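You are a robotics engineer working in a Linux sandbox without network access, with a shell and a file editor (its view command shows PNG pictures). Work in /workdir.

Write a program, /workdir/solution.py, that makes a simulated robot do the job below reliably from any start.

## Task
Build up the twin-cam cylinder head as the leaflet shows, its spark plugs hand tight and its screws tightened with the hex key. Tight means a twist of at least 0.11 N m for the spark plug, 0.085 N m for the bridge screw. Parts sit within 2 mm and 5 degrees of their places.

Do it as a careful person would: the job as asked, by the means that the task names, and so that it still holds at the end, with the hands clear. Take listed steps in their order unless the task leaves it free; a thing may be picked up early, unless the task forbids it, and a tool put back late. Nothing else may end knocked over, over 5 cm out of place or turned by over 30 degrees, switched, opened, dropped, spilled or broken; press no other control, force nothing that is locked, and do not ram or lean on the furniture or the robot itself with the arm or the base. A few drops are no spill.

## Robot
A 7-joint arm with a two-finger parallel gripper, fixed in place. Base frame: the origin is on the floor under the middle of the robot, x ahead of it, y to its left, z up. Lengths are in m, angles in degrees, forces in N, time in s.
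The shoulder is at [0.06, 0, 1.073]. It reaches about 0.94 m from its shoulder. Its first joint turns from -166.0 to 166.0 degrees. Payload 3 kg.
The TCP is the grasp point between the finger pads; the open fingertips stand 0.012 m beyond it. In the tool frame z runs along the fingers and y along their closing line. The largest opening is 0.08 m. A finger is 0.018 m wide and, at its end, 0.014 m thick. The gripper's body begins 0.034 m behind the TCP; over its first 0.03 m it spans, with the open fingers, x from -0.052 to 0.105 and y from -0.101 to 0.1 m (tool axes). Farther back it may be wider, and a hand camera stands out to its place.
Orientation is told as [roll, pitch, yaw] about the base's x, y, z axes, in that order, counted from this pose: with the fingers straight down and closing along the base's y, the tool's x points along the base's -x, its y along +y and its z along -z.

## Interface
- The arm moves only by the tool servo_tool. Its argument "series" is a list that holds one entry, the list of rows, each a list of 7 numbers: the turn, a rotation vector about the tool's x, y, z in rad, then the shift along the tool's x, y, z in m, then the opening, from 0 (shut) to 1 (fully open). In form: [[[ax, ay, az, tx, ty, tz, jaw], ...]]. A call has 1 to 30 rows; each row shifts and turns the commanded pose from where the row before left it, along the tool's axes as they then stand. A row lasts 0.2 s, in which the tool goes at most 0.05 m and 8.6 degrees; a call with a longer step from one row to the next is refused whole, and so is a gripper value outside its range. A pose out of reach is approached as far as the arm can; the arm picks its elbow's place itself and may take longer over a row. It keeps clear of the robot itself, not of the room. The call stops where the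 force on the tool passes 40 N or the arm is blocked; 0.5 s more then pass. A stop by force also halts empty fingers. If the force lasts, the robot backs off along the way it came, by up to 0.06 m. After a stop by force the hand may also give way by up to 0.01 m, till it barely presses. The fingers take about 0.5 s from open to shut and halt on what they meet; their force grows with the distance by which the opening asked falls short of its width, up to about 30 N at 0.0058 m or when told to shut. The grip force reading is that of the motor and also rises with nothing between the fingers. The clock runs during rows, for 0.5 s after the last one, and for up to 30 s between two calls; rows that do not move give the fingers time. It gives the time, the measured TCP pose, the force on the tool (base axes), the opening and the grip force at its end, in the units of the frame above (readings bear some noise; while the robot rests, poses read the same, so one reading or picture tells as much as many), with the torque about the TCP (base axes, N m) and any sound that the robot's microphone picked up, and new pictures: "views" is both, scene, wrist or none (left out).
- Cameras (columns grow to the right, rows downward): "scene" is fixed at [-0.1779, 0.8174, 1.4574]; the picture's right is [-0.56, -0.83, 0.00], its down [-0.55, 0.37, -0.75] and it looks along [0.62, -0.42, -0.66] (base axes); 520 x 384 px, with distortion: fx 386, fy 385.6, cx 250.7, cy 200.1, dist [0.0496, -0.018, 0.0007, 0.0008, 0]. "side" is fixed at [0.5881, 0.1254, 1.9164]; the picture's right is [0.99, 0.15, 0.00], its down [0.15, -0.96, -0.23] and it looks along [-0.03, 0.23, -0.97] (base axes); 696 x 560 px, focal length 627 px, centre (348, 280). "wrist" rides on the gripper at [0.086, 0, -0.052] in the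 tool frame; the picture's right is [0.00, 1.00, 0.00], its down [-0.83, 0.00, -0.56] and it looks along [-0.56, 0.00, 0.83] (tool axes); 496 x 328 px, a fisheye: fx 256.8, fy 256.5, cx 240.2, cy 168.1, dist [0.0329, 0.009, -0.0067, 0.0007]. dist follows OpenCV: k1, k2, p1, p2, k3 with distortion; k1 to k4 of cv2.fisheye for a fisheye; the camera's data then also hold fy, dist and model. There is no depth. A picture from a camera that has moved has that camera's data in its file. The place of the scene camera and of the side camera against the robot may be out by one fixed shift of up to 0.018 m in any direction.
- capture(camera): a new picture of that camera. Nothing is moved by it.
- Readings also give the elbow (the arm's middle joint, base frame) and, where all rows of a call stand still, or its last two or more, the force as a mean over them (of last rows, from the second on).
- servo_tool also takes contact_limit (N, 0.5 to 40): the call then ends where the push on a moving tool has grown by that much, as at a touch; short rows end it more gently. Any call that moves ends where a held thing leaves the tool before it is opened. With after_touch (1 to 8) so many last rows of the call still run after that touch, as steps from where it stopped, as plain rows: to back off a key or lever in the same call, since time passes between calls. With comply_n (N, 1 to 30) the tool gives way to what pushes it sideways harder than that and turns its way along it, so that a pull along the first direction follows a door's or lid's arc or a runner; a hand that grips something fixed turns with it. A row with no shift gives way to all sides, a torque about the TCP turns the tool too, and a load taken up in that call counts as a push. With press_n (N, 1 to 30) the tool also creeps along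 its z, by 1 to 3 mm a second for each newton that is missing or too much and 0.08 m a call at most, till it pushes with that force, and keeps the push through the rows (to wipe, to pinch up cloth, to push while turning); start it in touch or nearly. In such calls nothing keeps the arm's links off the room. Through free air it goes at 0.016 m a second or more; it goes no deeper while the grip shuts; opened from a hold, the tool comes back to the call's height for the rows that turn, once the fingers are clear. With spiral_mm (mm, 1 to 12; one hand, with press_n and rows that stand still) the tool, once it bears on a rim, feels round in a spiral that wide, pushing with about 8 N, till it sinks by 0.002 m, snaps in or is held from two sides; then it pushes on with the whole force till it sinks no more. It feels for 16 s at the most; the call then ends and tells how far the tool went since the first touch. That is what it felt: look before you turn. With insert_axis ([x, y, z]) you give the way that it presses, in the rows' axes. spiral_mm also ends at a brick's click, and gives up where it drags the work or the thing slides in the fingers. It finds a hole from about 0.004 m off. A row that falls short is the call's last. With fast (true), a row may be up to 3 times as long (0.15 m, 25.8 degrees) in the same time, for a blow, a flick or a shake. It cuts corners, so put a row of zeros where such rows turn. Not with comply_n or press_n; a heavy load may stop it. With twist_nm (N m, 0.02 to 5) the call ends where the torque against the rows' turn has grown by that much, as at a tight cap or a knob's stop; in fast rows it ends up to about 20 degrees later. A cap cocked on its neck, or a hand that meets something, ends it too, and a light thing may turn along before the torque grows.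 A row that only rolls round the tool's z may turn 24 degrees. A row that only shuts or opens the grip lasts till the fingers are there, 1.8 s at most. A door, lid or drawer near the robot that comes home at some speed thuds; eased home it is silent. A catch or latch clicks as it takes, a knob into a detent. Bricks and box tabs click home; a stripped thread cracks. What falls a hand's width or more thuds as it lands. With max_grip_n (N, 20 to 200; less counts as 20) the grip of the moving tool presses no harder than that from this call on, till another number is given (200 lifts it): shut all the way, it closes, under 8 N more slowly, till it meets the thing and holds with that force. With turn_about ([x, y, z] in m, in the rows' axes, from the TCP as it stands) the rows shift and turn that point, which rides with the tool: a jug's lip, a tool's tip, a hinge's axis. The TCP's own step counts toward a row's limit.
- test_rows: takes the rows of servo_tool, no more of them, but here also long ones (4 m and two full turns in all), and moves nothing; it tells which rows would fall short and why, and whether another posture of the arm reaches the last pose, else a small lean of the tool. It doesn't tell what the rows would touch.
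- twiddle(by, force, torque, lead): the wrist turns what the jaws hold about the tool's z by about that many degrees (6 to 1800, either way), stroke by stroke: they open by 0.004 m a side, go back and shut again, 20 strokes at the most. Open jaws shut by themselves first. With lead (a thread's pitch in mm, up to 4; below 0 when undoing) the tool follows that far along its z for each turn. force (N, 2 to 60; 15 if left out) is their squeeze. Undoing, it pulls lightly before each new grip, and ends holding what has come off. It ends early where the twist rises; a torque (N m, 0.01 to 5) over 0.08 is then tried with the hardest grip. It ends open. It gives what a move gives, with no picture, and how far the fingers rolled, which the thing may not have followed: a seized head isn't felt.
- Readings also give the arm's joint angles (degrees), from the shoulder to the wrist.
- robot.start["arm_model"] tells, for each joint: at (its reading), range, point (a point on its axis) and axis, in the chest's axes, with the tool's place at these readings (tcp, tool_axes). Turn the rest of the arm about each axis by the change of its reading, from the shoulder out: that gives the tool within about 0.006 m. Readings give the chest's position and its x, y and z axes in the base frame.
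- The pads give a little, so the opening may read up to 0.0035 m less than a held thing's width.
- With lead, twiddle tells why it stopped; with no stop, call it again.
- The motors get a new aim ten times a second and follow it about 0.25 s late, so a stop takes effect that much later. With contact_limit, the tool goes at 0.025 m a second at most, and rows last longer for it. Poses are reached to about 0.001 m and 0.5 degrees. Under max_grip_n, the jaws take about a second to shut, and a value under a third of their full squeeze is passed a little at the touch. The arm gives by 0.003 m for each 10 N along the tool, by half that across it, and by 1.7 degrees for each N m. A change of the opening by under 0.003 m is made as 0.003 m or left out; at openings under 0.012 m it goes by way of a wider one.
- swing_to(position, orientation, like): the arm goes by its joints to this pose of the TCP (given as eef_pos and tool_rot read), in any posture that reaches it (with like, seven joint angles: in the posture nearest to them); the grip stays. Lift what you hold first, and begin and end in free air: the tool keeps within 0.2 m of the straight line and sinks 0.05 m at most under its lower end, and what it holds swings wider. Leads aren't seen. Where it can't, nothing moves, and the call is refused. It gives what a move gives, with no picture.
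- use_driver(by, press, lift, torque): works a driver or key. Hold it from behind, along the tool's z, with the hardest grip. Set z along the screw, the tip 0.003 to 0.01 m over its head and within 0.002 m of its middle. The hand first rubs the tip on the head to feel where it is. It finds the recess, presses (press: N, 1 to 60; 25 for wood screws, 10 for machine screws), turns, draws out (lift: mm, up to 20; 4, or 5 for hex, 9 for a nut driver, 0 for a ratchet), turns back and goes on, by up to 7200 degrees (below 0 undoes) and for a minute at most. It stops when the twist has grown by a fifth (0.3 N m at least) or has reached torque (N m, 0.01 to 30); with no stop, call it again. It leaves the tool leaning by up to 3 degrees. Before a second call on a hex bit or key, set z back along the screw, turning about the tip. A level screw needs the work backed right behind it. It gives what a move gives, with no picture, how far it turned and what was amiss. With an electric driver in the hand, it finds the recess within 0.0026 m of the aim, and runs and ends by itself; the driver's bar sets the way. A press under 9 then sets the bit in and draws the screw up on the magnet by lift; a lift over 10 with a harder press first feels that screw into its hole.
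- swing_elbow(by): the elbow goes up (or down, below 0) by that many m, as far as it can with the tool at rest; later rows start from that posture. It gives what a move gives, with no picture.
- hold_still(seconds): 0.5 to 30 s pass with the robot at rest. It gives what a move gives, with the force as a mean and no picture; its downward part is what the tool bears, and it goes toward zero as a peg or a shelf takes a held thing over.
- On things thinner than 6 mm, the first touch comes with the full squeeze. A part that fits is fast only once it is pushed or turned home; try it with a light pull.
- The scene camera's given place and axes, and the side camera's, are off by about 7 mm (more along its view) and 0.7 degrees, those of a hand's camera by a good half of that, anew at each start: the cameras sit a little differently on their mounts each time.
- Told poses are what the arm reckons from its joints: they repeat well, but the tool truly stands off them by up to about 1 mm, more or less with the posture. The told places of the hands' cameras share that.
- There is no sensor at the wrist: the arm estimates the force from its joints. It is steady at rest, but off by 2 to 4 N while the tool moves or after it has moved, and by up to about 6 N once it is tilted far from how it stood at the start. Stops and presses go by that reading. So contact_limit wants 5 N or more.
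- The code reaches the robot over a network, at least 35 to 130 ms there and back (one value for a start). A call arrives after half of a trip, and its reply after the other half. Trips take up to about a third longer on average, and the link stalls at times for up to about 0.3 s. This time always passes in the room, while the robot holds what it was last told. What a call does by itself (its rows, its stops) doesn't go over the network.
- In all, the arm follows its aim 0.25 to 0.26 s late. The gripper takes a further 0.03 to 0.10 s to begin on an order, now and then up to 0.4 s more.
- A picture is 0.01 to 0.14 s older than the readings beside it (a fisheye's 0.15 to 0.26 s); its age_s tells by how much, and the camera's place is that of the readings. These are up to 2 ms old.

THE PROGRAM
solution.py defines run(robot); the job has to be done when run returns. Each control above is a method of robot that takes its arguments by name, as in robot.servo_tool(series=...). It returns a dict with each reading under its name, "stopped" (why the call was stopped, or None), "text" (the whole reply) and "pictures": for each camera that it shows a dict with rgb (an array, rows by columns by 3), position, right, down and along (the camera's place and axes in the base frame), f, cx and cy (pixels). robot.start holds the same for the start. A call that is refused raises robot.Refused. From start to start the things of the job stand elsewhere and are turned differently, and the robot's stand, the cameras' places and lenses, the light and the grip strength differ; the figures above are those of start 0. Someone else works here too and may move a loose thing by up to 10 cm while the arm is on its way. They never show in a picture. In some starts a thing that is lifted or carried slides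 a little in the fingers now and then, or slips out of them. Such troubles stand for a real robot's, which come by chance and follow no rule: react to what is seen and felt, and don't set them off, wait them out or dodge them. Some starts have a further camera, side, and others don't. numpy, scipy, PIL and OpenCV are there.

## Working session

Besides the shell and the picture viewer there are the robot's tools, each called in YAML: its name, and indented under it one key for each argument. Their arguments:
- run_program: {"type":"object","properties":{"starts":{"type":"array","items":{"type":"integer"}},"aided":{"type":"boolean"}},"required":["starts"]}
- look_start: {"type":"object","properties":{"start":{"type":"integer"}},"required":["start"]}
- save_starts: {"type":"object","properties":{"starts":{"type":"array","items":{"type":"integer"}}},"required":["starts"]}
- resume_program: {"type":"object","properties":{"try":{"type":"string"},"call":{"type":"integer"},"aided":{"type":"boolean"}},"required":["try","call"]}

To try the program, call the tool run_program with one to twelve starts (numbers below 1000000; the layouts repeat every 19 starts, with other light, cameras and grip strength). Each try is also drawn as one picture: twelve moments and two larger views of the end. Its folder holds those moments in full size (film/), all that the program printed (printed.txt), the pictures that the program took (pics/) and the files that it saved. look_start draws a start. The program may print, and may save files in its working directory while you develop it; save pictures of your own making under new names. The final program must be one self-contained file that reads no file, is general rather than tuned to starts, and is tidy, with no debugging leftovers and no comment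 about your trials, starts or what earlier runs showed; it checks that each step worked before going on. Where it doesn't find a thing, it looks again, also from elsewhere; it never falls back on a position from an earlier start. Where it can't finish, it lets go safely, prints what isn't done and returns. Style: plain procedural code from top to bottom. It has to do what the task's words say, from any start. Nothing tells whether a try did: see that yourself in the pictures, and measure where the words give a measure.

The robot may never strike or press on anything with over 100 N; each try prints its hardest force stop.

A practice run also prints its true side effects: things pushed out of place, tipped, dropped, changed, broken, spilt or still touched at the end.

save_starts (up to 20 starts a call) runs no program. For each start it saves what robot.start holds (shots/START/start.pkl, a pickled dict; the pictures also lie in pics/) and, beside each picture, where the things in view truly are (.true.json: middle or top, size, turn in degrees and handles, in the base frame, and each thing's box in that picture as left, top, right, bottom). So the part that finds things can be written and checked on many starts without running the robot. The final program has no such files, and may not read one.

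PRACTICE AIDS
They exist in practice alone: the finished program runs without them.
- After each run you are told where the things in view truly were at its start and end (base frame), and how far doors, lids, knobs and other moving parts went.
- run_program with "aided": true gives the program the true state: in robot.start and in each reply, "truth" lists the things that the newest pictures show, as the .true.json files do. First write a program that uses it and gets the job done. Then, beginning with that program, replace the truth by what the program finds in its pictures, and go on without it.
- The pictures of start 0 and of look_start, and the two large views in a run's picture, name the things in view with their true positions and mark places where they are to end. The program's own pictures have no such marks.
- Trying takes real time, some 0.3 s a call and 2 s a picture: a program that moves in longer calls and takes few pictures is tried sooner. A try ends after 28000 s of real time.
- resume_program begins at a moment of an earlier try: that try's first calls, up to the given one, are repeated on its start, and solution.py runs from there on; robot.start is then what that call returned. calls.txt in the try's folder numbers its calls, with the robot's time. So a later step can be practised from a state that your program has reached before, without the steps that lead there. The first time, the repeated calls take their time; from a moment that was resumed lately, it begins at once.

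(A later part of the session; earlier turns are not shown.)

run_program:
  starts: [57,39,40,60,42,62,65,48,49,50,51,52]
  aided: true

```text
start 57: the program ran to its end; ended at 2621 s after 726 calls; force stops 0; side effects: none; picture: runs/030_start57/film.png
truly, at the start (base frame, m): large tappet middle [0.404, 0.539, 0.752], turned -155.0 degrees; large tappet middle [0.351, 0.584, 0.752], turned -72.0 degrees; large tappet middle [0.488, 0.376, 0.752], turned 19.0 degrees; large tappet middle [0.26, 0.65, 0.752], turned 178.0 degrees; small tappet middle [0.36, 0.445, 0.752], turned -87.0 degrees; small tappet middle [0.471, 0.293, 0.752], turned -98.0 degrees; small tappet middle [0.419, 0.474, 0.752], turned 132.0 degrees; small tappet middle [0.214, 0.744, 0.752], turned -170.0 degrees; inlet camshaft middle [0.407, 0.655, 0.776], turned -39.0 degrees; exhaust camshaft middle [0.462, 0.714, 0.776], turned -39.0 degrees; bearing bridge middle [0.791, 0.272, 0.749], turned 74.0 degrees; bearing bridge middle [0.925, 0.089, 0.749], turned -130.0 degrees; spark plug middle [0.543, 0.181, 0.75], turned 136.0 degrees; spark plug middle [0.739, 0.202, 0.75], turned -145.0 degrees; bridge screw middle [0.803, 0.447, 0.744], turned 114.0 degrees; bridge screw middle [0.672, 0.107, 0.744], turned 27.0 degrees
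truly, at the end (base frame, m): large tappet middle [0.716, 0.42, 0.819], turned 71.0 degrees; large tappet middle [0.691, 0.445, 0.819], turned -136.0 degrees; large tappet middle [0.656, 0.479, 0.819], turned 164.0 degrees; large tappet middle [0.632, 0.504, 0.819], turned 144.0 degrees; small tappet middle [0.596, 0.418, 0.819], turned 41.0 degrees; small tappet middle [0.571, 0.443, 0.819], turned -73.0 degrees; small tappet middle [0.63, 0.384, 0.819], turned 27.0 degrees; small tappet middle [0.655, 0.359, 0.819], turned -96.0 degrees; inlet camshaft middle [0.664, 0.471, 0.844], turned -45.0 degrees; exhaust camshaft middle [0.607, 0.407, 0.844], turned -45.0 degrees; bearing bridge middle [0.581, 0.494, 0.853], turned -45.0 degrees; bearing bridge middle [0.705, 0.369, 0.853], turned 135.0 degrees; spark plug middle [0.614, 0.461, 0.848], turned 165.0 degrees; spark plug middle [0.673, 0.402, 0.848], turned -164.0 degrees; bridge screw middle [0.751, 0.415, 0.853], turned -50.0 degrees; bridge screw middle [0.536, 0.449, 0.853], turned -104.0 degrees
726 end t=2621 cpu=232

start 39: the program ran to its end; ended at 2690 s after 787 calls; force stops 0; side effects: none; picture: runs/030_start39/film.png
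truly, at the start (base frame, m): large tappet middle [0.366, 0.365, 0.752], turned 148.0 degrees; large tappet middle [0.199, 0.619, 0.752], turned -76.0 degrees; large tappet middle [0.185, 0.526, 0.752], turned 27.0 degrees; large tappet middle [0.358, 0.572, 0.752], turned -173.0 degrees; small tappet middle [0.273, 0.396, 0.752], turned 69.0 degrees; small tappet middle [0.434, 0.261, 0.752], turned -97.0 degrees; small tappet middle [0.414, 0.505, 0.752], turned -99.0 degrees; small tappet middle [0.253, 0.474, 0.752], turned 162.0 degrees; inlet camshaft middle [0.429, 0.638, 0.776], turned -40.0 degrees; exhaust camshaft middle [0.485, 0.696, 0.776], turned -40.0 degrees; bearing bridge middle [0.731, 0.226, 0.749], turned 134.0 degrees; bearing bridge middle [0.819, 0.242, 0.749], turned -52.0 degrees; spark plug middle [0.82, 0.376, 0.75], turned -96.0 degrees; spark plug middle [0.503, 0.229, 0.75], turned 114.0 degrees; bridge screw middle [0.449, 0.349, 0.744], turned -117.0 degrees; bridge screw middle [0.573, 0.117, 0.744], turned 125.0 degrees
truly, at the end (base frame, m): large tappet middle [0.596, 0.468, 0.819], turned 163.0 degrees; large tappet middle [0.621, 0.443, 0.819], turned 109.0 degrees; large tappet middle [0.656, 0.409, 0.819], turned 11.0 degrees; large tappet middle [0.68, 0.385, 0.819], turned 84.0 degrees; small tappet middle [0.595, 0.348, 0.819], turned -166.0 degrees; small tappet middle [0.536, 0.408, 0.819], turned -113.0 degrees; small tappet middle [0.62, 0.323, 0.819], turned 36.0 degrees; small tappet middle [0.56, 0.383, 0.819], turned -86.0 degrees; inlet camshaft middle [0.629, 0.436, 0.844], turned -45.0 degrees; exhaust camshaft middle [0.572, 0.371, 0.844], turned -45.0 degrees; bearing bridge middle [0.546, 0.458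, 0.853], turned -45.0 degrees; bearing bridge middle [0.67, 0.334, 0.853], turned -45.0 degrees; spark plug middle [0.638, 0.366, 0.848], turned -153.0 degrees; spark plug middle [0.578, 0.426, 0.848], turned 172.0 degrees; bridge screw middle [0.625, 0.288, 0.853], turned -123.0 degrees; bridge screw middle [0.716, 0.379, 0.853], turned -142.0 degrees
480 Trying again: the fingers did not get hold of the screw
494 Trying again: the fingers did not get hold of the screw
542 Trying again: the fingers did not get hold of the screw
556 Trying again: the fingers did not get hold of the screw
603 Trying again: the fingers did not get hold of the screw
617 Trying again: the fingers did not get hold of the screw
631 Trying again: the fingers did not get hold of the screw
763 Trying again: the key has not stayed in the block
787 end t=2690 cpu=285

start 40: the program ran to its end; ended at 2706 s after 749 calls; force stops 0; side effects: none; picture: runs/030_start40/film.png
truly, at the start (base frame, m): large tappet middle [0.574, 0.169, 0.752], turned -38.0 degrees; large tappet middle [0.496, 0.015, 0.752], turned 67.0 degrees; large tappet middle [0.548, 0.299, 0.752], turned 24.0 degrees; large tappet middle [0.485, 0.118, 0.752], turned 28.0 degrees; small tappet middle [0.718, 0.321, 0.752], turned -123.0 degrees; small tappet middle [0.463, -0.135, 0.752], turned -45.0 degrees; small tappet middle [0.55, 0.041, 0.752], turned 28.0 degrees; small tappet middle [0.524, -0.124, 0.752], turned 35.0 degrees; inlet camshaft middle [0.677, 0.13, 0.776], turned -102.0 degrees; exhaust camshaft middle [0.754, 0.108, 0.776], turned -102.0 degrees; bearing bridge middle [0.471, -0.232, 0.749], turned 63.0 degrees; bearing bridge middle [0.647, -0.388, 0.749], turned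 -73.0 degrees; spark plug middle [0.654, -0.633, 0.75], turned -103.0 degrees; spark plug middle [0.706, -0.297, 0.75], turned -107.0 degrees; bridge screw middle [0.601, -0.452, 0.744], turned 108.0 degrees; bridge screw middle [0.442, -0.559, 0.744], turned 105.0 degrees
truly, at the end (base frame, m): large tappet middle [0.703, -0.175, 0.819], turned 20.0 degrees; large tappet middle [0.703, -0.21, 0.819], turned -143.0 degrees; large tappet middle [0.703, -0.091, 0.819], turned -27.0 degrees; large tappet middle [0.703, -0.126, 0.819], turned -132.0 degrees; small tappet middle [0.617, -0.175, 0.819], turned -93.0 degrees; small tappet middle [0.617, -0.091, 0.819], turned -24.0 degrees; small tappet middle [0.617, -0.126, 0.819], turned -92.0 degrees; small tappet middle [0.617, -0.21, 0.819], turned 97.0 degrees; inlet camshaft middle [0.703, -0.136, 0.844], turned -90.0 degrees; exhaust camshaft middle [0.617, -0.142, 0.844], turned -90.0 degrees; bearing bridge middle [0.66, -0.062, 0.853], turned -90.0 degrees; bearing bridge middle [0.66, -0.238, 0.853], turned -90.0 degrees; spark plug middle [0.66, -0.108, 0.848], turned 120.0 degrees; spark plug middle [0.66, -0.192, 0.848], turned -77.0 degrees; bridge screw middle [0.724, -0.062, 0.853], turned -74.0 degrees; bridge screw middle [0.596, -0.062, 0.853], turned 169.0 degrees
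749 end t=2706 cpu=323

start 60: the program ran to its end; ended at 2308 s after 628 calls; force stops 1, the hardest at 40 N; side effects: none; picture: runs/030_start60/film.png
truly, at the start (base frame, m): large tappet middle [0.527, 0.426, 0.752], turned -138.0 degrees; large tappet middle [0.495, 0.291, 0.752], turned 83.0 degrees; large tappet middle [0.531, 0.23, 0.752], turned 154.0 degrees; large tappet middle [0.539, 0.355, 0.752], turned -178.0 degrees; small tappet middle [0.469, 0.192, 0.752], turned 174.0 degrees; small tappet middle [0.689, 0.407, 0.752], turned -86.0 degrees; small tappet middle [0.42, 0.192, 0.752], turned -82.0 degrees; small tappet middle [0.54, 0.495, 0.752], turned 117.0 degrees; inlet camshaft middle [0.49, 0.039, 0.759], turned 88.0 degrees; exhaust camshaft middle [0.761, 0.251, 0.776], turned -103.0 degrees; bearing bridge middle [0.676, -0.292, 0.749], turned -105.0 degrees; bearing bridge middle [0.726, -0.226, 0.749], turned 78.0 degrees; spark plug middle [0.545, -0.041, 0.75], turned -19.0 degrees; spark plug middle [0.599, -0.193, 0.75], turned 7.0 degrees; bridge screw middle [0.429, -0.112, 0.744], turned -172.0 degrees; bridge screw middle [0.667, -0.143, 0.744], turned 104.0 degrees
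truly, at the end (base frame, m): large tappet middle [0.703, -0.024, 0.819], turned -88.0 degrees; large tappet middle [0.703, -0.06, 0.819], turned -116.0 degrees; large tappet middle [0.703, 0.024, 0.819], turned 3.0 degrees; large tappet middle [0.703, 0.059, 0.819], turned -118.0 degrees; small tappet middle [0.617, -0.025, 0.819], turned 174.0 degrees; small tappet middle [0.617, -0.059, 0.819], turned -33.0 degrees; small tappet middle [0.617, 0.025, 0.819], turned 148.0 degrees; small tappet middle [0.617, 0.059, 0.819], turned -4.0 degrees; inlet camshaft middle [0.703, 0.014, 0.844], turned -90.0 degrees; exhaust camshaft middle [0.617, 0.008, 0.844], turned -90.0 degrees; bearing bridge middle [0.66, -0.088, 0.853], turned -90.0 degrees; bearing bridge middle [0.66, 0.088, 0.853], turned -90.0 degrees; spark plug middle [0.66, -0.042, 0.848], turned 50.0 degrees; spark plug middle [0.66, 0.042, 0.848], turned -107.0 degrees; bridge screw middle [0.596, 0.088, 0.853], turned -164.0 degrees; bridge screw middle [0.724, -0.088, 0.853], turned -131.0 degrees
628 end t=2308 cpu=176

start 42: the program ran to its end; ended at 3453 s after 878 calls; force stops 0; side effects: none; picture: runs/030_start42/film.png
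truly, at the start (base frame, m): large tappet middle [0.247, 0.514, 0.752], turned 118.0 degrees; large tappet middle [0.357, 0.166, 0.752], turned 91.0 degrees; large tappet middle [0.298, 0.244, 0.752], turned 130.0 degrees; large tappet middle [0.447, 0.033, 0.752], turned -43.0 degrees; small tappet middle [0.257, 0.335, 0.752], turned -64.0 degrees; small tappet middle [0.445, 0.281, 0.752], turned 146.0 degrees; small tappet middle [0.343, 0.373, 0.752], turned 21.0 degrees; small tappet middle [0.348, 0.268, 0.752], turned -93.0 degrees; inlet camshaft middle [0.509, 0.291, 0.759], turned -136.0 degrees; exhaust camshaft middle [0.473, 0.485, 0.776], turned -44.0 degrees; bearing bridge middle [0.579, -0.093, 0.749], turned -125.0 degrees; bearing bridge middle [0.804, 0.039, 0.749], turned -57.0 degrees; spark plug middle [0.905, -0.17, 0.75], turned 9.0 degrees; spark plug middle [0.538, 0.081, 0.75], turned -54.0 degrees; bridge screw middle [0.736, 0.265, 0.744], turned 17.0 degrees; bridge screw middle [0.76, 0.074, 0.744], turned -25.0 degrees
truly, at the end (base frame, m): large tappet middle [0.596, 0.256, 0.819], turned -167.0 degrees; large tappet middle [0.656, 0.197, 0.819], turned -174.0 degrees; large tappet middle [0.68, 0.172, 0.819], turned 25.0 degrees; large tappet middle [0.621, 0.232, 0.819], turned -147.0 degrees; small tappet middle [0.536, 0.196, 0.819], turned 101.0 degrees; small tappet middle [0.62, 0.111, 0.819], turned -48.0 degrees; small tappet middle [0.561, 0.171, 0.819], turned 138.0 degrees; small tappet middle [0.595, 0.136, 0.819], turned 132.0 degrees; inlet camshaft middle [0.629, 0.223, 0.844], turned -45.0 degrees; exhaust camshaft middle [0.572, 0.159, 0.844], turned -45.0 degrees; bearing bridge middle [0.546, 0.246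, 0.853], turned -45.0 degrees; bearing bridge middle [0.67, 0.122, 0.853], turned -45.0 degrees; spark plug middle [0.638, 0.154, 0.848], turned 39.0 degrees; spark plug middle [0.578, 0.214, 0.848], turned -65.0 degrees; bridge screw middle [0.625, 0.076, 0.853], turned -27.0 degrees; bridge screw middle [0.591, 0.291, 0.853], turned -65.0 degrees
77 Trying again: the plug has slipped out of the fingers
663 Trying again: the screw has slipped out of the fingers
717 Trying again: the fingers did not get hold of the screw
878 end t=3453 cpu=345

start 62: the program ran to its end; ended at 2933 s after 846 calls; force stops 0; side effects: none; picture: runs/030_start62/film.png
truly, at the start (base frame, m): large tappet middle [0.164, 0.689, 0.752], turned 18.0 degrees; large tappet middle [0.081, 0.703, 0.752], turned -157.0 degrees; large tappet middle [0.141, 0.765, 0.752], turned 60.0 degrees; large tappet middle [0.161, 0.573, 0.752], turned -133.0 degrees; small tappet middle [0.322, 0.38, 0.752], turned 39.0 degrees; small tappet middle [0.273, 0.588, 0.752], turned -98.0 degrees; small tappet middle [0.038, 0.665, 0.752], turned 115.0 degrees; small tappet middle [0.242, 0.524, 0.752], turned -25.0 degrees; inlet camshaft middle [0.279, 0.753, 0.776], turned -56.0 degrees; exhaust camshaft middle [0.349, 0.793, 0.776], turned -56.0 degrees; bearing bridge middle [0.626, 0.398, 0.749], turned -30.0 degrees; bearing bridge middle [0.665, 0.252, 0.749], turned -121.0 degrees; spark plug middle [0.734, 0.438, 0.75], turned 53.0 degrees; spark plug middle [0.416, 0.361, 0.75], turned 75.0 degrees; bridge screw middle [0.346, 0.622, 0.744], turned -177.0 degrees; bridge screw middle [0.292, 0.491, 0.744], turned -155.0 degrees
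truly, at the end (base frame, m): large tappet middle [0.539, 0.526, 0.819], turned 21.0 degrees; large tappet middle [0.48, 0.585, 0.819], turned -172.0 degrees; large tappet middle [0.455, 0.61, 0.819], turned 25.0 degrees; large tappet middle [0.515, 0.55, 0.819], turned 92.0 degrees; small tappet middle [0.479, 0.465, 0.819], turned -115.0 degrees; small tappet middle [0.454, 0.49, 0.819], turned -74.0 degrees; small tappet middle [0.419, 0.525, 0.819], turned 41.0 degrees; small tappet middle [0.394, 0.549, 0.819], turned -114.0 degrees; inlet camshaft middle [0.488, 0.577, 0.844], turned -45.0 degrees; exhaust camshaft middle [0.431, 0.512, 0.844], turned -45.0 degrees; bearing bridge middle [0.404, 0.599, 0.853], turned 135.0 degrees; bearing bridge middle [0.529, 0.475, 0.853], turned -45.0 degrees; spark plug middle [0.496, 0.508, 0.848], turned -156.0 degrees; spark plug middle [0.437, 0.567, 0.848], turned -84.0 degrees; bridge screw middle [0.574, 0.52, 0.853], turned -51.0 degrees; bridge screw middle [0.45, 0.645, 0.853], turned -32.0 degrees
210 Trying again: the large tappet has slipped out of the fingers
351 Trying again: the small tappet has slipped out of the fingers
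527 Trying again: the arm did not get there: stopped in row 2: the held thing left the tool; the commanded pose is now the measured one
846 end t=2933 cpu=299

start 65: the program ran to its end; ended at 2876 s after 771 calls; force stops 0; side effects: none; picture: runs/030_start65/film.png
truly, at the start (base frame, m): large tappet middle [0.178, 0.667, 0.752], turned 35.0 degrees; large tappet middle [0.23, 0.63, 0.752], turned 92.0 degrees; large tappet middle [0.1, 0.568, 0.752], turned 7.0 degrees; large tappet middle [0.001, 0.736, 0.752], turned -62.0 degrees; small tappet middle [0.089, 0.642, 0.752], turned -172.0 degrees; small tappet middle [0.181, 0.765, 0.752], turned -34.0 degrees; small tappet middle [0.038, 0.612, 0.752], turned 150.0 degrees; small tappet middle [0.15, 0.61, 0.752], turned -106.0 degrees; inlet camshaft middle [0.319, 0.398, 0.759], turned 152.0 degrees; exhaust camshaft middle [0.352, 0.808, 0.776], turned -49.0 degrees; bearing bridge middle [0.592, 0.396, 0.749], turned 141.0 degrees; bearing bridge middle [0.655, 0.563, 0.749], turned 47.0 degrees; spark plug middle [0.741, 0.166, 0.75], turned -162.0 degrees; spark plug middle [0.698, 0.424, 0.75], turned -61.0 degrees; bridge screw middle [0.479, 0.33, 0.744], turned -78.0 degrees; bridge screw middle [0.625, 0.298, 0.744], turned 132.0 degrees
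truly, at the end (base frame, m): large tappet middle [0.479, 0.585, 0.819], turned -119.0 degrees; large tappet middle [0.514, 0.551, 0.819], turned -33.0 degrees; large tappet middle [0.539, 0.526, 0.819], turned 33.0 degrees; large tappet middle [0.455, 0.61, 0.819], turned 63.0 degrees; small tappet middle [0.394, 0.549, 0.819], turned 74.0 degrees; small tappet middle [0.478, 0.465, 0.819], turned 98.0 degrees; small tappet middle [0.419, 0.525, 0.819], turned 125.0 degrees; small tappet middle [0.453, 0.49, 0.819], turned 59.0 degrees; inlet camshaft middle [0.488, 0.577, 0.844], turned -45.0 degrees; exhaust camshaft middle [0.43, 0.513, 0.844], turned -45.0 degrees; bearing bridge middle [0.405, 0.6, 0.853], turned 135.0 degrees; bearing bridge middle [0.529, 0.475, 0.853], turned 135.0 degrees; spark plug middle [0.437, 0.567, 0.848], turned -81.0 degrees; spark plug middle [0.496, 0.508, 0.848], turned -162.0 degrees; bridge screw middle [0.483, 0.43, 0.853], turned 77.0 degrees; bridge screw middle [0.574, 0.521, 0.853], turned -108.0 degrees
623 Trying again: the screw lies where neither the hand nor the key gets at it
771 end t=2876 cpu=361

start 48: the program ran to its end; ended at 2861 s after 716 calls; force stops 1, the hardest at 40 N; side effects: none; picture: runs/030_start48/film.png
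truly, at the start (base frame, m): large tappet middle [0.908, 0.156, 0.752], turned -150.0 degrees; large tappet middle [0.661, 0.338, 0.752], turned 156.0 degrees; large tappet middle [0.576, 0.028, 0.752], turned -129.0 degrees; large tappet middle [0.54, -0.09, 0.752], turned 99.0 degrees; small tappet middle [0.487, 0.097, 0.752], turned 34.0 degrees; small tappet middle [0.559, -0.026, 0.752], turned 169.0 degrees; small tappet middle [0.572, 0.091, 0.752], turned -32.0 degrees; small tappet middle [0.539, 0.215, 0.752], turned 82.0 degrees; inlet camshaft middle [0.671, 0.163, 0.776], turned -74.0 degrees; exhaust camshaft middle [0.749, 0.18, 0.776], turned -74.0 degrees; bearing bridge middle [0.816, -0.252, 0.749], turned -104.0 degrees; bearing bridge middle [0.76, -0.333, 0.749], turned -64.0 degrees; spark plug middle [0.641, -0.293, 0.75], turned 2.0 degrees; spark plug middle [0.584, -0.19, 0.75], turned -23.0 degrees; bridge screw middle [0.597, -0.586, 0.744], turned -122.0 degrees; bridge screw middle [0.709, -0.259, 0.744], turned -62.0 degrees
truly, at the end (base frame, m): large tappet middle [0.753, -0.16, 0.819], turned -69.0 degrees; large tappet middle [0.753, -0.041, 0.819], turned 156.0 degrees; large tappet middle [0.753, -0.076, 0.819], turned 42.0 degrees; large tappet middle [0.753, -0.124, 0.819], turned -40.0 degrees; small tappet middle [0.667, -0.125, 0.819], turned -126.0 degrees; small tappet middle [0.667, -0.075, 0.819], turned -61.0 degrees; small tappet middle [0.667, -0.159, 0.819], turned 9.0 degrees; small tappet middle [0.667, -0.04, 0.819], turned 12.0 degrees; inlet camshaft middle [0.753, -0.086, 0.844], turned -90.0 degrees; exhaust camshaft middle [0.667, -0.093, 0.844], turned -90.0 degrees; bearing bridge middle [0.71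, -0.188, 0.853], turned -90.0 degrees; bearing bridge middle [0.71, -0.012, 0.853], turned -90.0 degrees; spark plug middle [0.71, -0.058, 0.848], turned -11.0 degrees; spark plug middle [0.71, -0.142, 0.848], turned 161.0 degrees; bridge screw middle [0.646, -0.188, 0.853], turned -166.0 degrees; bridge screw middle [0.774, -0.188, 0.853], turned 178.0 degrees
372 Trying again: the bridge has slipped out of the fingers
716 end t=2861 cpu=207

start 49: the program ran to its end; ended at 2075 s after 737 calls; force stops 2, the hardest at 44 N; side effects: none; picture: runs/030_start49/film.png
truly, at the start (base frame, m): large tappet middle [0.372, 0.333, 0.752], turned -62.0 degrees; large tappet middle [0.12, 0.493, 0.752], turned 177.0 degrees; large tappet middle [0.127, 0.662, 0.752], turned -102.0 degrees; large tappet middle [0.281, 0.471, 0.752], turned -101.0 degrees; small tappet middle [0.18, 0.517, 0.752], turned -17.0 degrees; small tappet middle [0.5, 0.606, 0.752], turned -177.0 degrees; small tappet middle [0.228, 0.439, 0.752], turned 95.0 degrees; small tappet middle [0.396, 0.257, 0.752], turned 3.0 degrees; inlet camshaft middle [0.302, 0.561, 0.776], turned -51.0 degrees; exhaust camshaft middle [0.368, 0.607, 0.776], turned -51.0 degrees; bearing bridge middle [0.713, 0.324, 0.749], turned -19.0 degrees; bearing bridge middle [0.812, 0.265, 0.749], turned 110.0 degrees; spark plug middle [0.448, 0.202, 0.75], turned -81.0 degrees; spark plug middle [0.513, 0.243, 0.75], turned -118.0 degrees; bridge screw middle [0.426, 0.3, 0.744], turned -89.0 degrees; bridge screw middle [0.792, 0.006, 0.744], turned -178.0 degrees
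truly, at the end (base frame, m): large tappet middle [0.61, 0.384, 0.819], turned -165.0 degrees; large tappet middle [0.551, 0.444, 0.819], turned 49.0 degrees; large tappet middle [0.526, 0.469, 0.819], turned -128.0 degrees; large tappet middle [0.585, 0.409, 0.819], turned -156.0 degrees; small tappet middle [0.465, 0.408, 0.819], turned -72.0 degrees; small tappet middle [0.524, 0.348, 0.819], turned -21.0 degrees; small tappet middle [0.49, 0.383, 0.819], turned -110.0 degrees; small tappet middle [0.549, 0.323, 0.819], turned -2.0 degrees; inlet camshaft middle [0.558, 0.436, 0.844], turned -45.0 degrees; exhaust camshaft middle [0.501, 0.371, 0.844], turned -45.0 degrees; bearing bridge middle [0.6, 0.334, 0.854], turned -45.0 degrees; bearing bridge middle [0.475, 0.458, 0.854], turned 134.0 degrees; spark plug middle [0.508, 0.426, 0.848], turned 45.0 degrees; spark plug middle [0.567, 0.366, 0.848], turned -141.0 degrees; bridge screw middle [0.426, 0.3, 0.744], turned -87.0 degrees; bridge screw middle [0.488, 0.441, 0.826], turned 173.0 degrees
488 Trying again: the fingers did not get hold of the screw
505 Trying again: the screw has slipped out of the fingers
562 Trying again: the arm met something
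604 Trying again: the screw has slipped out of the fingers
644 Trying again: the screw has slipped out of the fingers
719 Trying again: the screw has slipped out of the fingers
719 Stopped: a step failed again and again
720 Trying again: the screw has slipped out of the fingers
737 Not done: screw, 4 not fitted and 0 not known to be tight
737 end t=2075 cpu=288

start 50: the program ran to its end; ended at 2235 s after 630 calls; force stops 0; side effects: none; picture: runs/030_start50/film.png
truly, at the start (base frame, m): large tappet middle [0.216, 0.418, 0.752], turned 61.0 degrees; large tappet middle [0.178, 0.554, 0.752], turned 26.0 degrees; large tappet middle [0.153, 0.638, 0.752], turned -10.0 degrees; large tappet middle [0.616, 0.522, 0.752], turned -113.0 degrees; small tappet middle [0.303, 0.416, 0.752], turned -176.0 degrees; small tappet middle [0.323, 0.323, 0.752], turned -178.0 degrees; small tappet middle [0.53, 0.617, 0.752], turned -99.0 degrees; small tappet middle [0.29, 0.477, 0.752], turned 169.0 degrees; inlet camshaft middle [0.322, 0.574, 0.776], turned -52.0 degrees; exhaust camshaft middle [0.388, 0.618, 0.776], turned -52.0 degrees; bearing bridge middle [0.692, 0.427, 0.749], turned -154.0 degrees; bearing bridge middle [0.535, 0.091, 0.749], turned 57.0 degrees; spark plug middle [0.64, 0.317, 0.752], turned -83.0 degrees; spark plug middle [0.467, 0.181, 0.75], turned 142.0 degrees; bridge screw middle [0.4, 0.331, 0.744], turned -152.0 degrees; bridge screw middle [0.632, -0.03, 0.744], turned -89.0 degrees
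truly, at the end (base frame, m): large tappet middle [0.55, 0.444, 0.819], turned -24.0 degrees; large tappet middle [0.525, 0.469, 0.819], turned 141.0 degrees; large tappet middle [0.585, 0.409, 0.819], turned 136.0 degrees; large tappet middle [0.61, 0.384, 0.819], turned 133.0 degrees; small tappet middle [0.549, 0.324, 0.819], turned 119.0 degrees; small tappet middle [0.49, 0.383, 0.819], turned 8.0 degrees; small tappet middle [0.524, 0.349, 0.819], turned 74.0 degrees; small tappet middle [0.465, 0.408, 0.819], turned 123.0 degrees; inlet camshaft middle [0.558, 0.436, 0.844], turned -45.0 degrees; exhaust camshaft middle [0.501, 0.371, 0.844], turned -45.0 degrees; bearing bridge middle [0.599, 0.334, 0.853], turned -45.0 degrees; bearing bridge middle [0.475, 0.458, 0.853], turned 135.0 degrees; spark plug middle [0.567, 0.367, 0.848], turned -155.0 degrees; spark plug middle [0.508, 0.426, 0.848], turned 25.0 degrees; bridge screw middle [0.645, 0.379, 0.853], turned -80.0 degrees; bridge screw middle [0.43, 0.413, 0.853], turned -104.0 degrees
630 end t=2236 cpu=189

start 51: the program ran to its end; ended at 2260 s after 600 calls; force stops 0; side effects: none; picture: runs/030_start51/film.png
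truly, at the start (base frame, m): large tappet middle [0.489, 0.507, 0.752], turned 161.0 degrees; large tappet middle [0.156, 0.441, 0.752], turned -132.0 degrees; large tappet middle [0.272, 0.236, 0.752], turned -39.0 degrees; large tappet middle [0.066, 0.529, 0.752], turned -6.0 degrees; small tappet middle [-0.007, 0.488, 0.752], turned -30.0 degrees; small tappet middle [0.288, 0.652, 0.752], turned 153.0 degrees; small tappet middle [0.27, 0.352, 0.752], turned -64.0 degrees; small tappet middle [0.186, 0.322, 0.752], turned 42.0 degrees; inlet camshaft middle [0.196, 0.508, 0.776], turned -41.0 degrees; exhaust camshaft middle [0.253, 0.564, 0.776], turned -41.0 degrees; bearing bridge middle [0.6, 0.164, 0.749], turned 7.0 degrees; bearing bridge middle [0.763, 0.198, 0.749], turned 9.0 degrees; spark plug middle [0.376, 0.13, 0.75], turned 29.0 degrees; spark plug middle [0.512, -0.039, 0.75], turned 42.0 degrees; bridge screw middle [0.533, 0.403, 0.748], turned 69.0 degrees; bridge screw middle [0.402, 0.174, 0.744], turned -170.0 degrees
truly, at the end (base frame, m): large tappet middle [0.539, 0.314, 0.819], turned 96.0 degrees; large tappet middle [0.455, 0.398, 0.819], turned -49.0 degrees; large tappet middle [0.514, 0.339, 0.819], turned 37.0 degrees; large tappet middle [0.48, 0.373, 0.819], turned 168.0 degrees; small tappet middle [0.394, 0.337, 0.819], turned -116.0 degrees; small tappet middle [0.419, 0.313, 0.819], turned 20.0 degrees; small tappet middle [0.453, 0.278, 0.819], turned 31.0 degrees; small tappet middle [0.478, 0.253, 0.819], turned -82.0 degrees; inlet camshaft middle [0.488, 0.365, 0.844], turned -45.0 degrees; exhaust camshaft middle [0.431, 0.3, 0.844], turned -45.0 degrees; bearing bridge middle [0.529, 0.263, 0.853],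 turned -46.0 degrees; bearing bridge middle [0.404, 0.387, 0.853], turned 135.0 degrees; spark plug middle [0.437, 0.355, 0.848], turned -179.0 degrees; spark plug middle [0.496, 0.296, 0.848], turned -137.0 degrees; bridge screw middle [0.574, 0.309, 0.853], turned -59.0 degrees; bridge screw middle [0.45, 0.433, 0.853], turned -35.0 degrees
581 Trying again: the stand is not where it was
600 end t=2260 cpu=190

start 52: the program ran to its end; ended at 2284 s after 628 calls; force stops 2, the hardest at 40 N; side effects: none; picture: runs/030_start52/film.png
truly, at the start (base frame, m): large tappet middle [0.393, 0.581, 0.752], turned 96.0 degrees; large tappet middle [0.35, 0.314, 0.752], turned 71.0 degrees; large tappet middle [0.341, 0.741, 0.752], turned -120.0 degrees; large tappet middle [0.339, 0.528, 0.752], turned 64.0 degrees; small tappet middle [0.405, 0.7, 0.752], turned -10.0 degrees; small tappet middle [0.704, 0.561, 0.752], turned 20.0 degrees; small tappet middle [0.383, 0.419, 0.752], turned 115.0 degrees; small tappet middle [0.355, 0.625, 0.752], turned -1.0 degrees; inlet camshaft middle [0.532, 0.618, 0.776], turned -85.0 degrees; exhaust camshaft middle [0.612, 0.619, 0.776], turned -85.0 degrees; bearing bridge middle [0.394, -0.196, 0.749], turned 85.0 degrees; bearing bridge middle [0.701, -0.012, 0.749], turned 163.0 degrees; spark plug middle [0.619, 0.112, 0.75], turned -174.0 degrees; spark plug middle [0.387, 0.211, 0.75], turned 90.0 degrees; bridge screw middle [0.718, 0.235, 0.744], turned 21.0 degrees; bridge screw middle [0.481, 0.136, 0.744], turned -171.0 degrees
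truly, at the end (base frame, m): large tappet middle [0.603, 0.325, 0.819], turned -16.0 degrees; large tappet middle [0.603, 0.359, 0.819], turned 81.0 degrees; large tappet middle [0.603, 0.24, 0.819], turned -22.0 degrees; large tappet middle [0.603, 0.276, 0.819], turned -96.0 degrees; small tappet middle [0.517, 0.275, 0.819], turned 40.0 degrees; small tappet middle [0.517, 0.24, 0.819], turned 59.0 degrees; small tappet middle [0.517, 0.325, 0.819], turned -4.0 degrees; small tappet middle [0.517, 0.36, 0.819], turned 9.0 degrees; inlet camshaft middle [0.603, 0.313, 0.844], turned -90.0 degrees; exhaust camshaft middle [0.517, 0.308, 0.844], turned -90.0 degrees; bearing bridge middle [0.56, 0.212, 0.853], turned -90.0 degrees; bearing bridge middle [0.56, 0.388, 0.853], turned -90.0 degrees; spark plug middle [0.56, 0.342, 0.848], turned -118.0 degrees; spark plug middle [0.56, 0.258, 0.848], turned 162.0 degrees; bridge screw middle [0.624, 0.212, 0.853], turned -103.0 degrees; bridge screw middle [0.624, 0.388, 0.853], turned -69.0 degrees
628 end t=2284 cpu=170
```

```bash
cd /workdir; ls; ls runs | tail -30; wc -l src/*; cat dev/lg
```

```text
__pycache__
dev
pics
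runs
shots
solution.py
src
start0
028_start19
028_start2
028_start23
028_start25
028_start26
028_start27
028_start28
028_start32
028_start34
028_start35
028_start36
028_start37
029_start22
029_start24
029_start26
029_start34
029_start36
029_start37
030_start39
030_start40
030_start42
030_start48
030_start49
030_start50
030_start51
030_start52
030_start57
030_start60
030_start62
030_start65
   155 src/10_geometry.py
   142 src/20_arm.py
   100 src/30_edges.py
   171 src/35_shapes.py
   135 src/40_head.py
    55 src/45_find_head.py
   261 src/50_survey.py
   253 src/60_plan.py
   127 src/65_move.py
   344 src/70_handle.py
   193 src/75_drag.py
   250 src/80_job.py
  2186 total
#!/bin/bash
# lg run from to [grep -v pattern]
awk -v a=$2 -v b=$3 '$1>=a && $1<=b' /workdir/runs/$1*/log.txt | grep -v "CHECKP\|fetch\|approach -> True\|search -> None missing \[\]\|set_down\|\* servo_tool.*stopped in row [0-9]*: \(the \)\?force${4:+\\|$4}" | sed 's/joints allow[^|]*| //; s/  */ /g; s/-\?0\.00\([ >]\)/0\1/g; s/1\.00\([ >]\)/1\1/g; s/\[0\. 0\. 1\.\]//; s/ F \[[^]]*\]//' | cut -c1-${W:-170}
```

```bash
cd /workdir; cat src/80_job*
```

```text
# ---------------------------------------------------------------- the job

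# In the leaflet's order: the kind, its seat in the head's frame, the height over the seat at which it is let go of,
# and how deep it has gone in by then.
PARTS = ([('plug', (x, 0, -0.012), 0.006, 0.006) for x in (-PLUG_X, PLUG_X)]
         + [('large tappet', (x, CAM_Y, -0.0146), 0.004, 0.0106) for x in BORE_X]
         + [('small tappet', (x, -CAM_Y, -0.0146), 0.004, 0.0106) for x in BORE_X]
         + [('inlet cam', (0, CAM_Y, WALL), 0, 0.011), ('exhaust cam', (0, -CAM_Y, WALL), 0, 0.011)]
         + [('bridge', (x, 0, WALL), 0, 0.0085) for x in (-WALL_X, WALL_X)]
         + [('screw', (x, y, 0.0207), 0.009, 0.0108) for x in (-WALL_X, WALL_X) for y in (-SCREW_Y, SCREW_Y)])
DRIVEN = 0.0067         # how far the key's tip goes below the top of a loose screw as it drives that home


def recover():
    """After a mishap: look for what has been dropped, or put down what is held so that it is taken anew."""
    arm['failed'].append(arm['aim'])
    thing = arm['load']
    if has_slipped():
        pose = arm['pose'] @ arm['held']
        thing['pose'], arm['load'] = shift(0, 0, room['bench'] - middle_of(thing['kind'], pose)[2]) @ pose, None
        set_jaws(arm['grip']['opening'])
        find_again(thing)
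    elif thing and thing['kind'] != 'key':
        put_aside()


def persist(step, *arguments):
    for tries in range(6):
        try:
            if tries:
                recover()
            return step(*arguments)
        except Trouble as trouble:
            print('Trying again:', trouble)
    raise Lost('a step failed again and again')


def is_seated(thing, seat, views):
    """Whether a thing's pose, as these pictures gave it, is that of its seat."""
    kind = thing['kind']
    return (all(seeming_shift(view, kind, upright(kind, seat), thing['pose']) < 0.002 for view in views)
            and angle(seat[:3, 2], thing['pose'][:3, 2]) < (4 if kind in CAMS else 5.5))


def sits(thing, seat):
    """Whether a picture shows a thing in its seat."""
    thing['pose'], cam = upright(thing['kind'], seat), look()
    return refit([cam], thing, 0.001, 1) > 0.4 and is_seated(thing, seat, [cam])


def second_look(thing, seat):
    """The same from several sides. If the thing is not in its seat, this finds where it is."""
    cams, tries = pictures_of(middle_of(thing['kind'], seat), 0.2, 3), []
    for height in (0, 0.005, 0.01):
        thing['pose'] = upright(thing['kind'], shift(0, 0, height) @ seat)
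        refit(cams, thing, 0.003, 5, (9, 6, 4))
        if thing['kind'] in CAMS:
            fit_roll(cams, thing, range(-60, 61, 15))
        tries.append((refit(cams, thing, 0.001, 2), thing['pose']))
    share, thing['pose'] = max(tries, key=lambda item: item[0])
    if share < 0.4:
        find_again(thing)
    return share >= 0.4 and is_seated(thing, seat, cams)


def press_home(thing, seat):
    """Press a thing down with the shut fingertips; tells whether it then stands at its seat's height."""
    thing['pose'] = seat
    costs, tools = grip_costs(thing['kind'], seat, (PRESS,), surroundings(thing))
    tool = arm['aim'] = tools[costs.argmin()]
    travel(shift(0, 0, 0.04) @ tool)
    set_jaws(0)
    move(shift(0, 0, 0.02) @ tool)
    high = lower(shift(0, 0, -0.003) @ tool, 8) - 0.003
    if high > 0.0015:
        push_down(22)
        high = arm['pose'][2, 3] - tool[2, 3]
    rise(0.04)
    return abs(high) < 0.0015


def tighten_plug(plug, seat):
    """Screw a plug in with the fingers; tells whether it has come tight at its seat's height."""
    top = posture(apply(seat, 0.064 * Z), 45)
    travel(shift(0, 0, 0.04) @ top)
    set_jaws(0.04)
    lower(top)
    for _ in range(6):
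        stopped = call('twiddle', by=1800, force=15, torque=0.2, lead=1.25)['stopped']
        if stopped:
            break
    set_jaws(0.04)
    rise(0.05)
    return bool(stopped) and (sits(plug, seat) or second_look(plug, seat))


def place(kind, pose, depth):
    tool = fetch(kind, pose)
    thing = arm['load']
    insert(tool, depth)
    return thing


def roll_back(thing, seat):
    """Turn a camshaft that lies in its bearings till its lobes stand as they should."""
    to_go, ends = grip_costs(thing['kind'], seat, (FIT,), surroundings(thing))
    plan = best_pick([thing], to_go)
    if np.isfinite(plan['cost']) and approach(thing, plan['tool'], GRIPS[thing['kind']][plan['number']]['opening']):
        grasp(thing, plan['number'])
        send(rows_along([shift(0, 0, 0.001) @ aimed(ends[plan['number']])]) + still())
        let_go()


def confirm(thing, seat):
    """Whether a part that has just been put in sits as it should."""
    if thing['kind'] not in CAMS:
        return (sits if thing['kind'] in RODS else press_home)(thing, seat) or second_look(thing, seat)
    for _ in range(3):
        if second_look(thing, seat):
            return True
        if not any(thing is other for other in things) or apart(thing['pose'], seat)[0] > 0.002:
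            break
        roll_back(thing, seat)
    return False


def install(kind, seat, drop, depth):
    """Fit a part of this kind, anew if it does not come to sit as it should."""
    for _ in range(4):
        thing = persist(place, kind, shift(0, 0, drop) @ seat, depth)
        if persist(confirm, thing, shift(0, 0, drop if kind == 'plug' else 0) @ seat):
            break
    else:
        raise Lost('the %s does not come to sit in its place' % kind)
    if kind == 'plug':
        thing['tight'] = any(persist(tighten_plug, thing, seat) for _ in range(2))
    forget(thing)
    things.append(dict(thing, pose=seat, fitted=True))
    arm.update(failed=[], blocked=[])


def hold_key(screw):
    """Get the key into the hand so that it sits straight there."""
    for _ in range(3):
        fetch('key', room['head'] @ shift(0, -SCREW_Y, 0.18))
        gauge_key(posture(apply(screw['pose'], 0.168 * Z), 90))
        off, askew = apart(arm['held'], inverse(arm['grip']['pose']))
        if off < 0.007 and askew < 3.5:
            return
        put_aside()
    raise Trouble('the key does not sit straight in the fingers')


def tighten_screw(screw, spin):
    """Drive a screw home with the key; tells whether it has come tight, with the tip where it belongs."""
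    hold_key(screw)
    top, tip = apply(screw['pose'], 0.0306 * Z), apply(arm['held'], TIP)
    tools = [posture(top + 0.0065 * Z, spin, lean) @ shift(-tip) for lean in np.arange(0, 5, 0.25)]
    stretches = np.linalg.norm(chain(solve_joints(tools)[0])[2][:, 5] - SHOULDER, axis=1)
    tool = arm['aim'] = tools[np.argmin(np.maximum(stretches, STRETCH))]       # it leans only as much as the reach calls for
    travel(shift(0, 0, 0.01) @ tool)
    settle(tool)
    for _ in range(8):
        stopped = call('use_driver', by=3600, press=10, lift=5, torque=0.25)['stopped']
        if stopped or has_slipped():
            break
        if angle(arm['pose'][:3, 2], tool[:3, 2]) > 1.5:
            pivot = apply(arm['pose'], tip)
            send(rows_along([shift(pivot) @ swing(arm['pose'][:3, 2], tool[:3, 2]) @ shift(-pivot) @ arm['pose']]))
    end = arm['pose']       # on its way out the key is rocked about its shaft, so that it does not stick
    send(rows_along([end @ turn(Z, -0.5 - 2 * (n % 2)) @ shift(0, 0, -0.0012 * n) for n in range(1, 16)]))
    check_grip()
    miss = apply(end, tip) - (top - DRIVEN * Z)
    return 'twist' in (stopped or '') and np.linalg.norm(miss[:2]) < 0.0045 and -0.005 < miss[2] < 0.003


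def key_is_home():
    return any(key is not arm['load'] and np.linalg.norm(key['pose'][:3, 3] - apply(stand['pose'], HOSTS['stand'][0][0])) < 0.008
               and abs(key['pose'][:3, 0] @ turn(Z, room['key yaw'])[:3, 0]) > 0.9
               for key in of_kind('key') for stand in of_kind('stand'))


def return_key():
    if not key_is_home():
        stand = loose('stand')[0]['pose']
        stow(fetch('key', shift(apply(stand, HOSTS['stand'][0][0])) @ turn(Z, room['key yaw']), (FIT, CARRY)))


def prepare():
    persist(find_head)
    persist(take_stock, FIRST_ROWS)
    if missing():
        persist(take_stock, SECOND_ROWS)
    room['key yaw'] = heading(loose('key')[0]['pose'][:3, 0])
    room['spread'] = apply(inverse(room['head']), [middle_of(thing['kind'], thing['pose']) for thing in things])[:, :2]


def fitted(kind):
    return [thing for thing in of_kind(kind) if thing['fitted']]


def build():
    for kind, spot, drop, depth in PARTS:
        seat = room['head'] @ shift(spot)
        if not any(apart(thing['pose'], seat)[0] < 0.005 for thing in fitted(kind)):
            install(kind, seat, drop, depth)
    for spin in 2 * (135, 60, 170, 100, 25):        # where the key misses a recess, it comes back turned another way
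        for screw in fitted('screw'):
            screw['tight'] = screw.get('tight') or persist(tighten_screw, screw, spin)


def wind_up():
    """Put down whatever is still in the hand, and take the hand clear."""
    if arm['load'] and not has_slipped():
        put_aside()
    if 'head' in room:
        travel(posture(apply(room['head'], (0, -0.1, 0.25)), 0))


def report():
    for kind in dict.fromkeys(part[0] for part in PARTS):
        short = STOCK[kind][0] - len(fitted(kind))
        slack = sum(not thing.get('tight') for thing in fitted(kind)) if kind in RODS else 0
        if short or slack:
            print('Not done: %s, %d not fitted and %d not known to be tight' % (kind, short, slack))
    if 'key yaw' not in room or not key_is_home():
        print('Not done: the key is not known to be back in its stand')


def attempt(step, *arguments):
    """Whether a step could be carried through."""
    try:
        step(*arguments)
        return True
    except (Lost, Trouble) as reason:
        print('Stopped:', reason)
        return False


def run(robot):
    start_up(robot)
    if attempt(prepare):
        attempt(build)
        attempt(persist, return_key)
    if not attempt(persist, wind_up) and arm['load']:
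        attempt(lower, shift(0, 0, room['bench'] - arm['pose'][2, 3]) @ arm['pose'])
        attempt(let_go)
    report()
```

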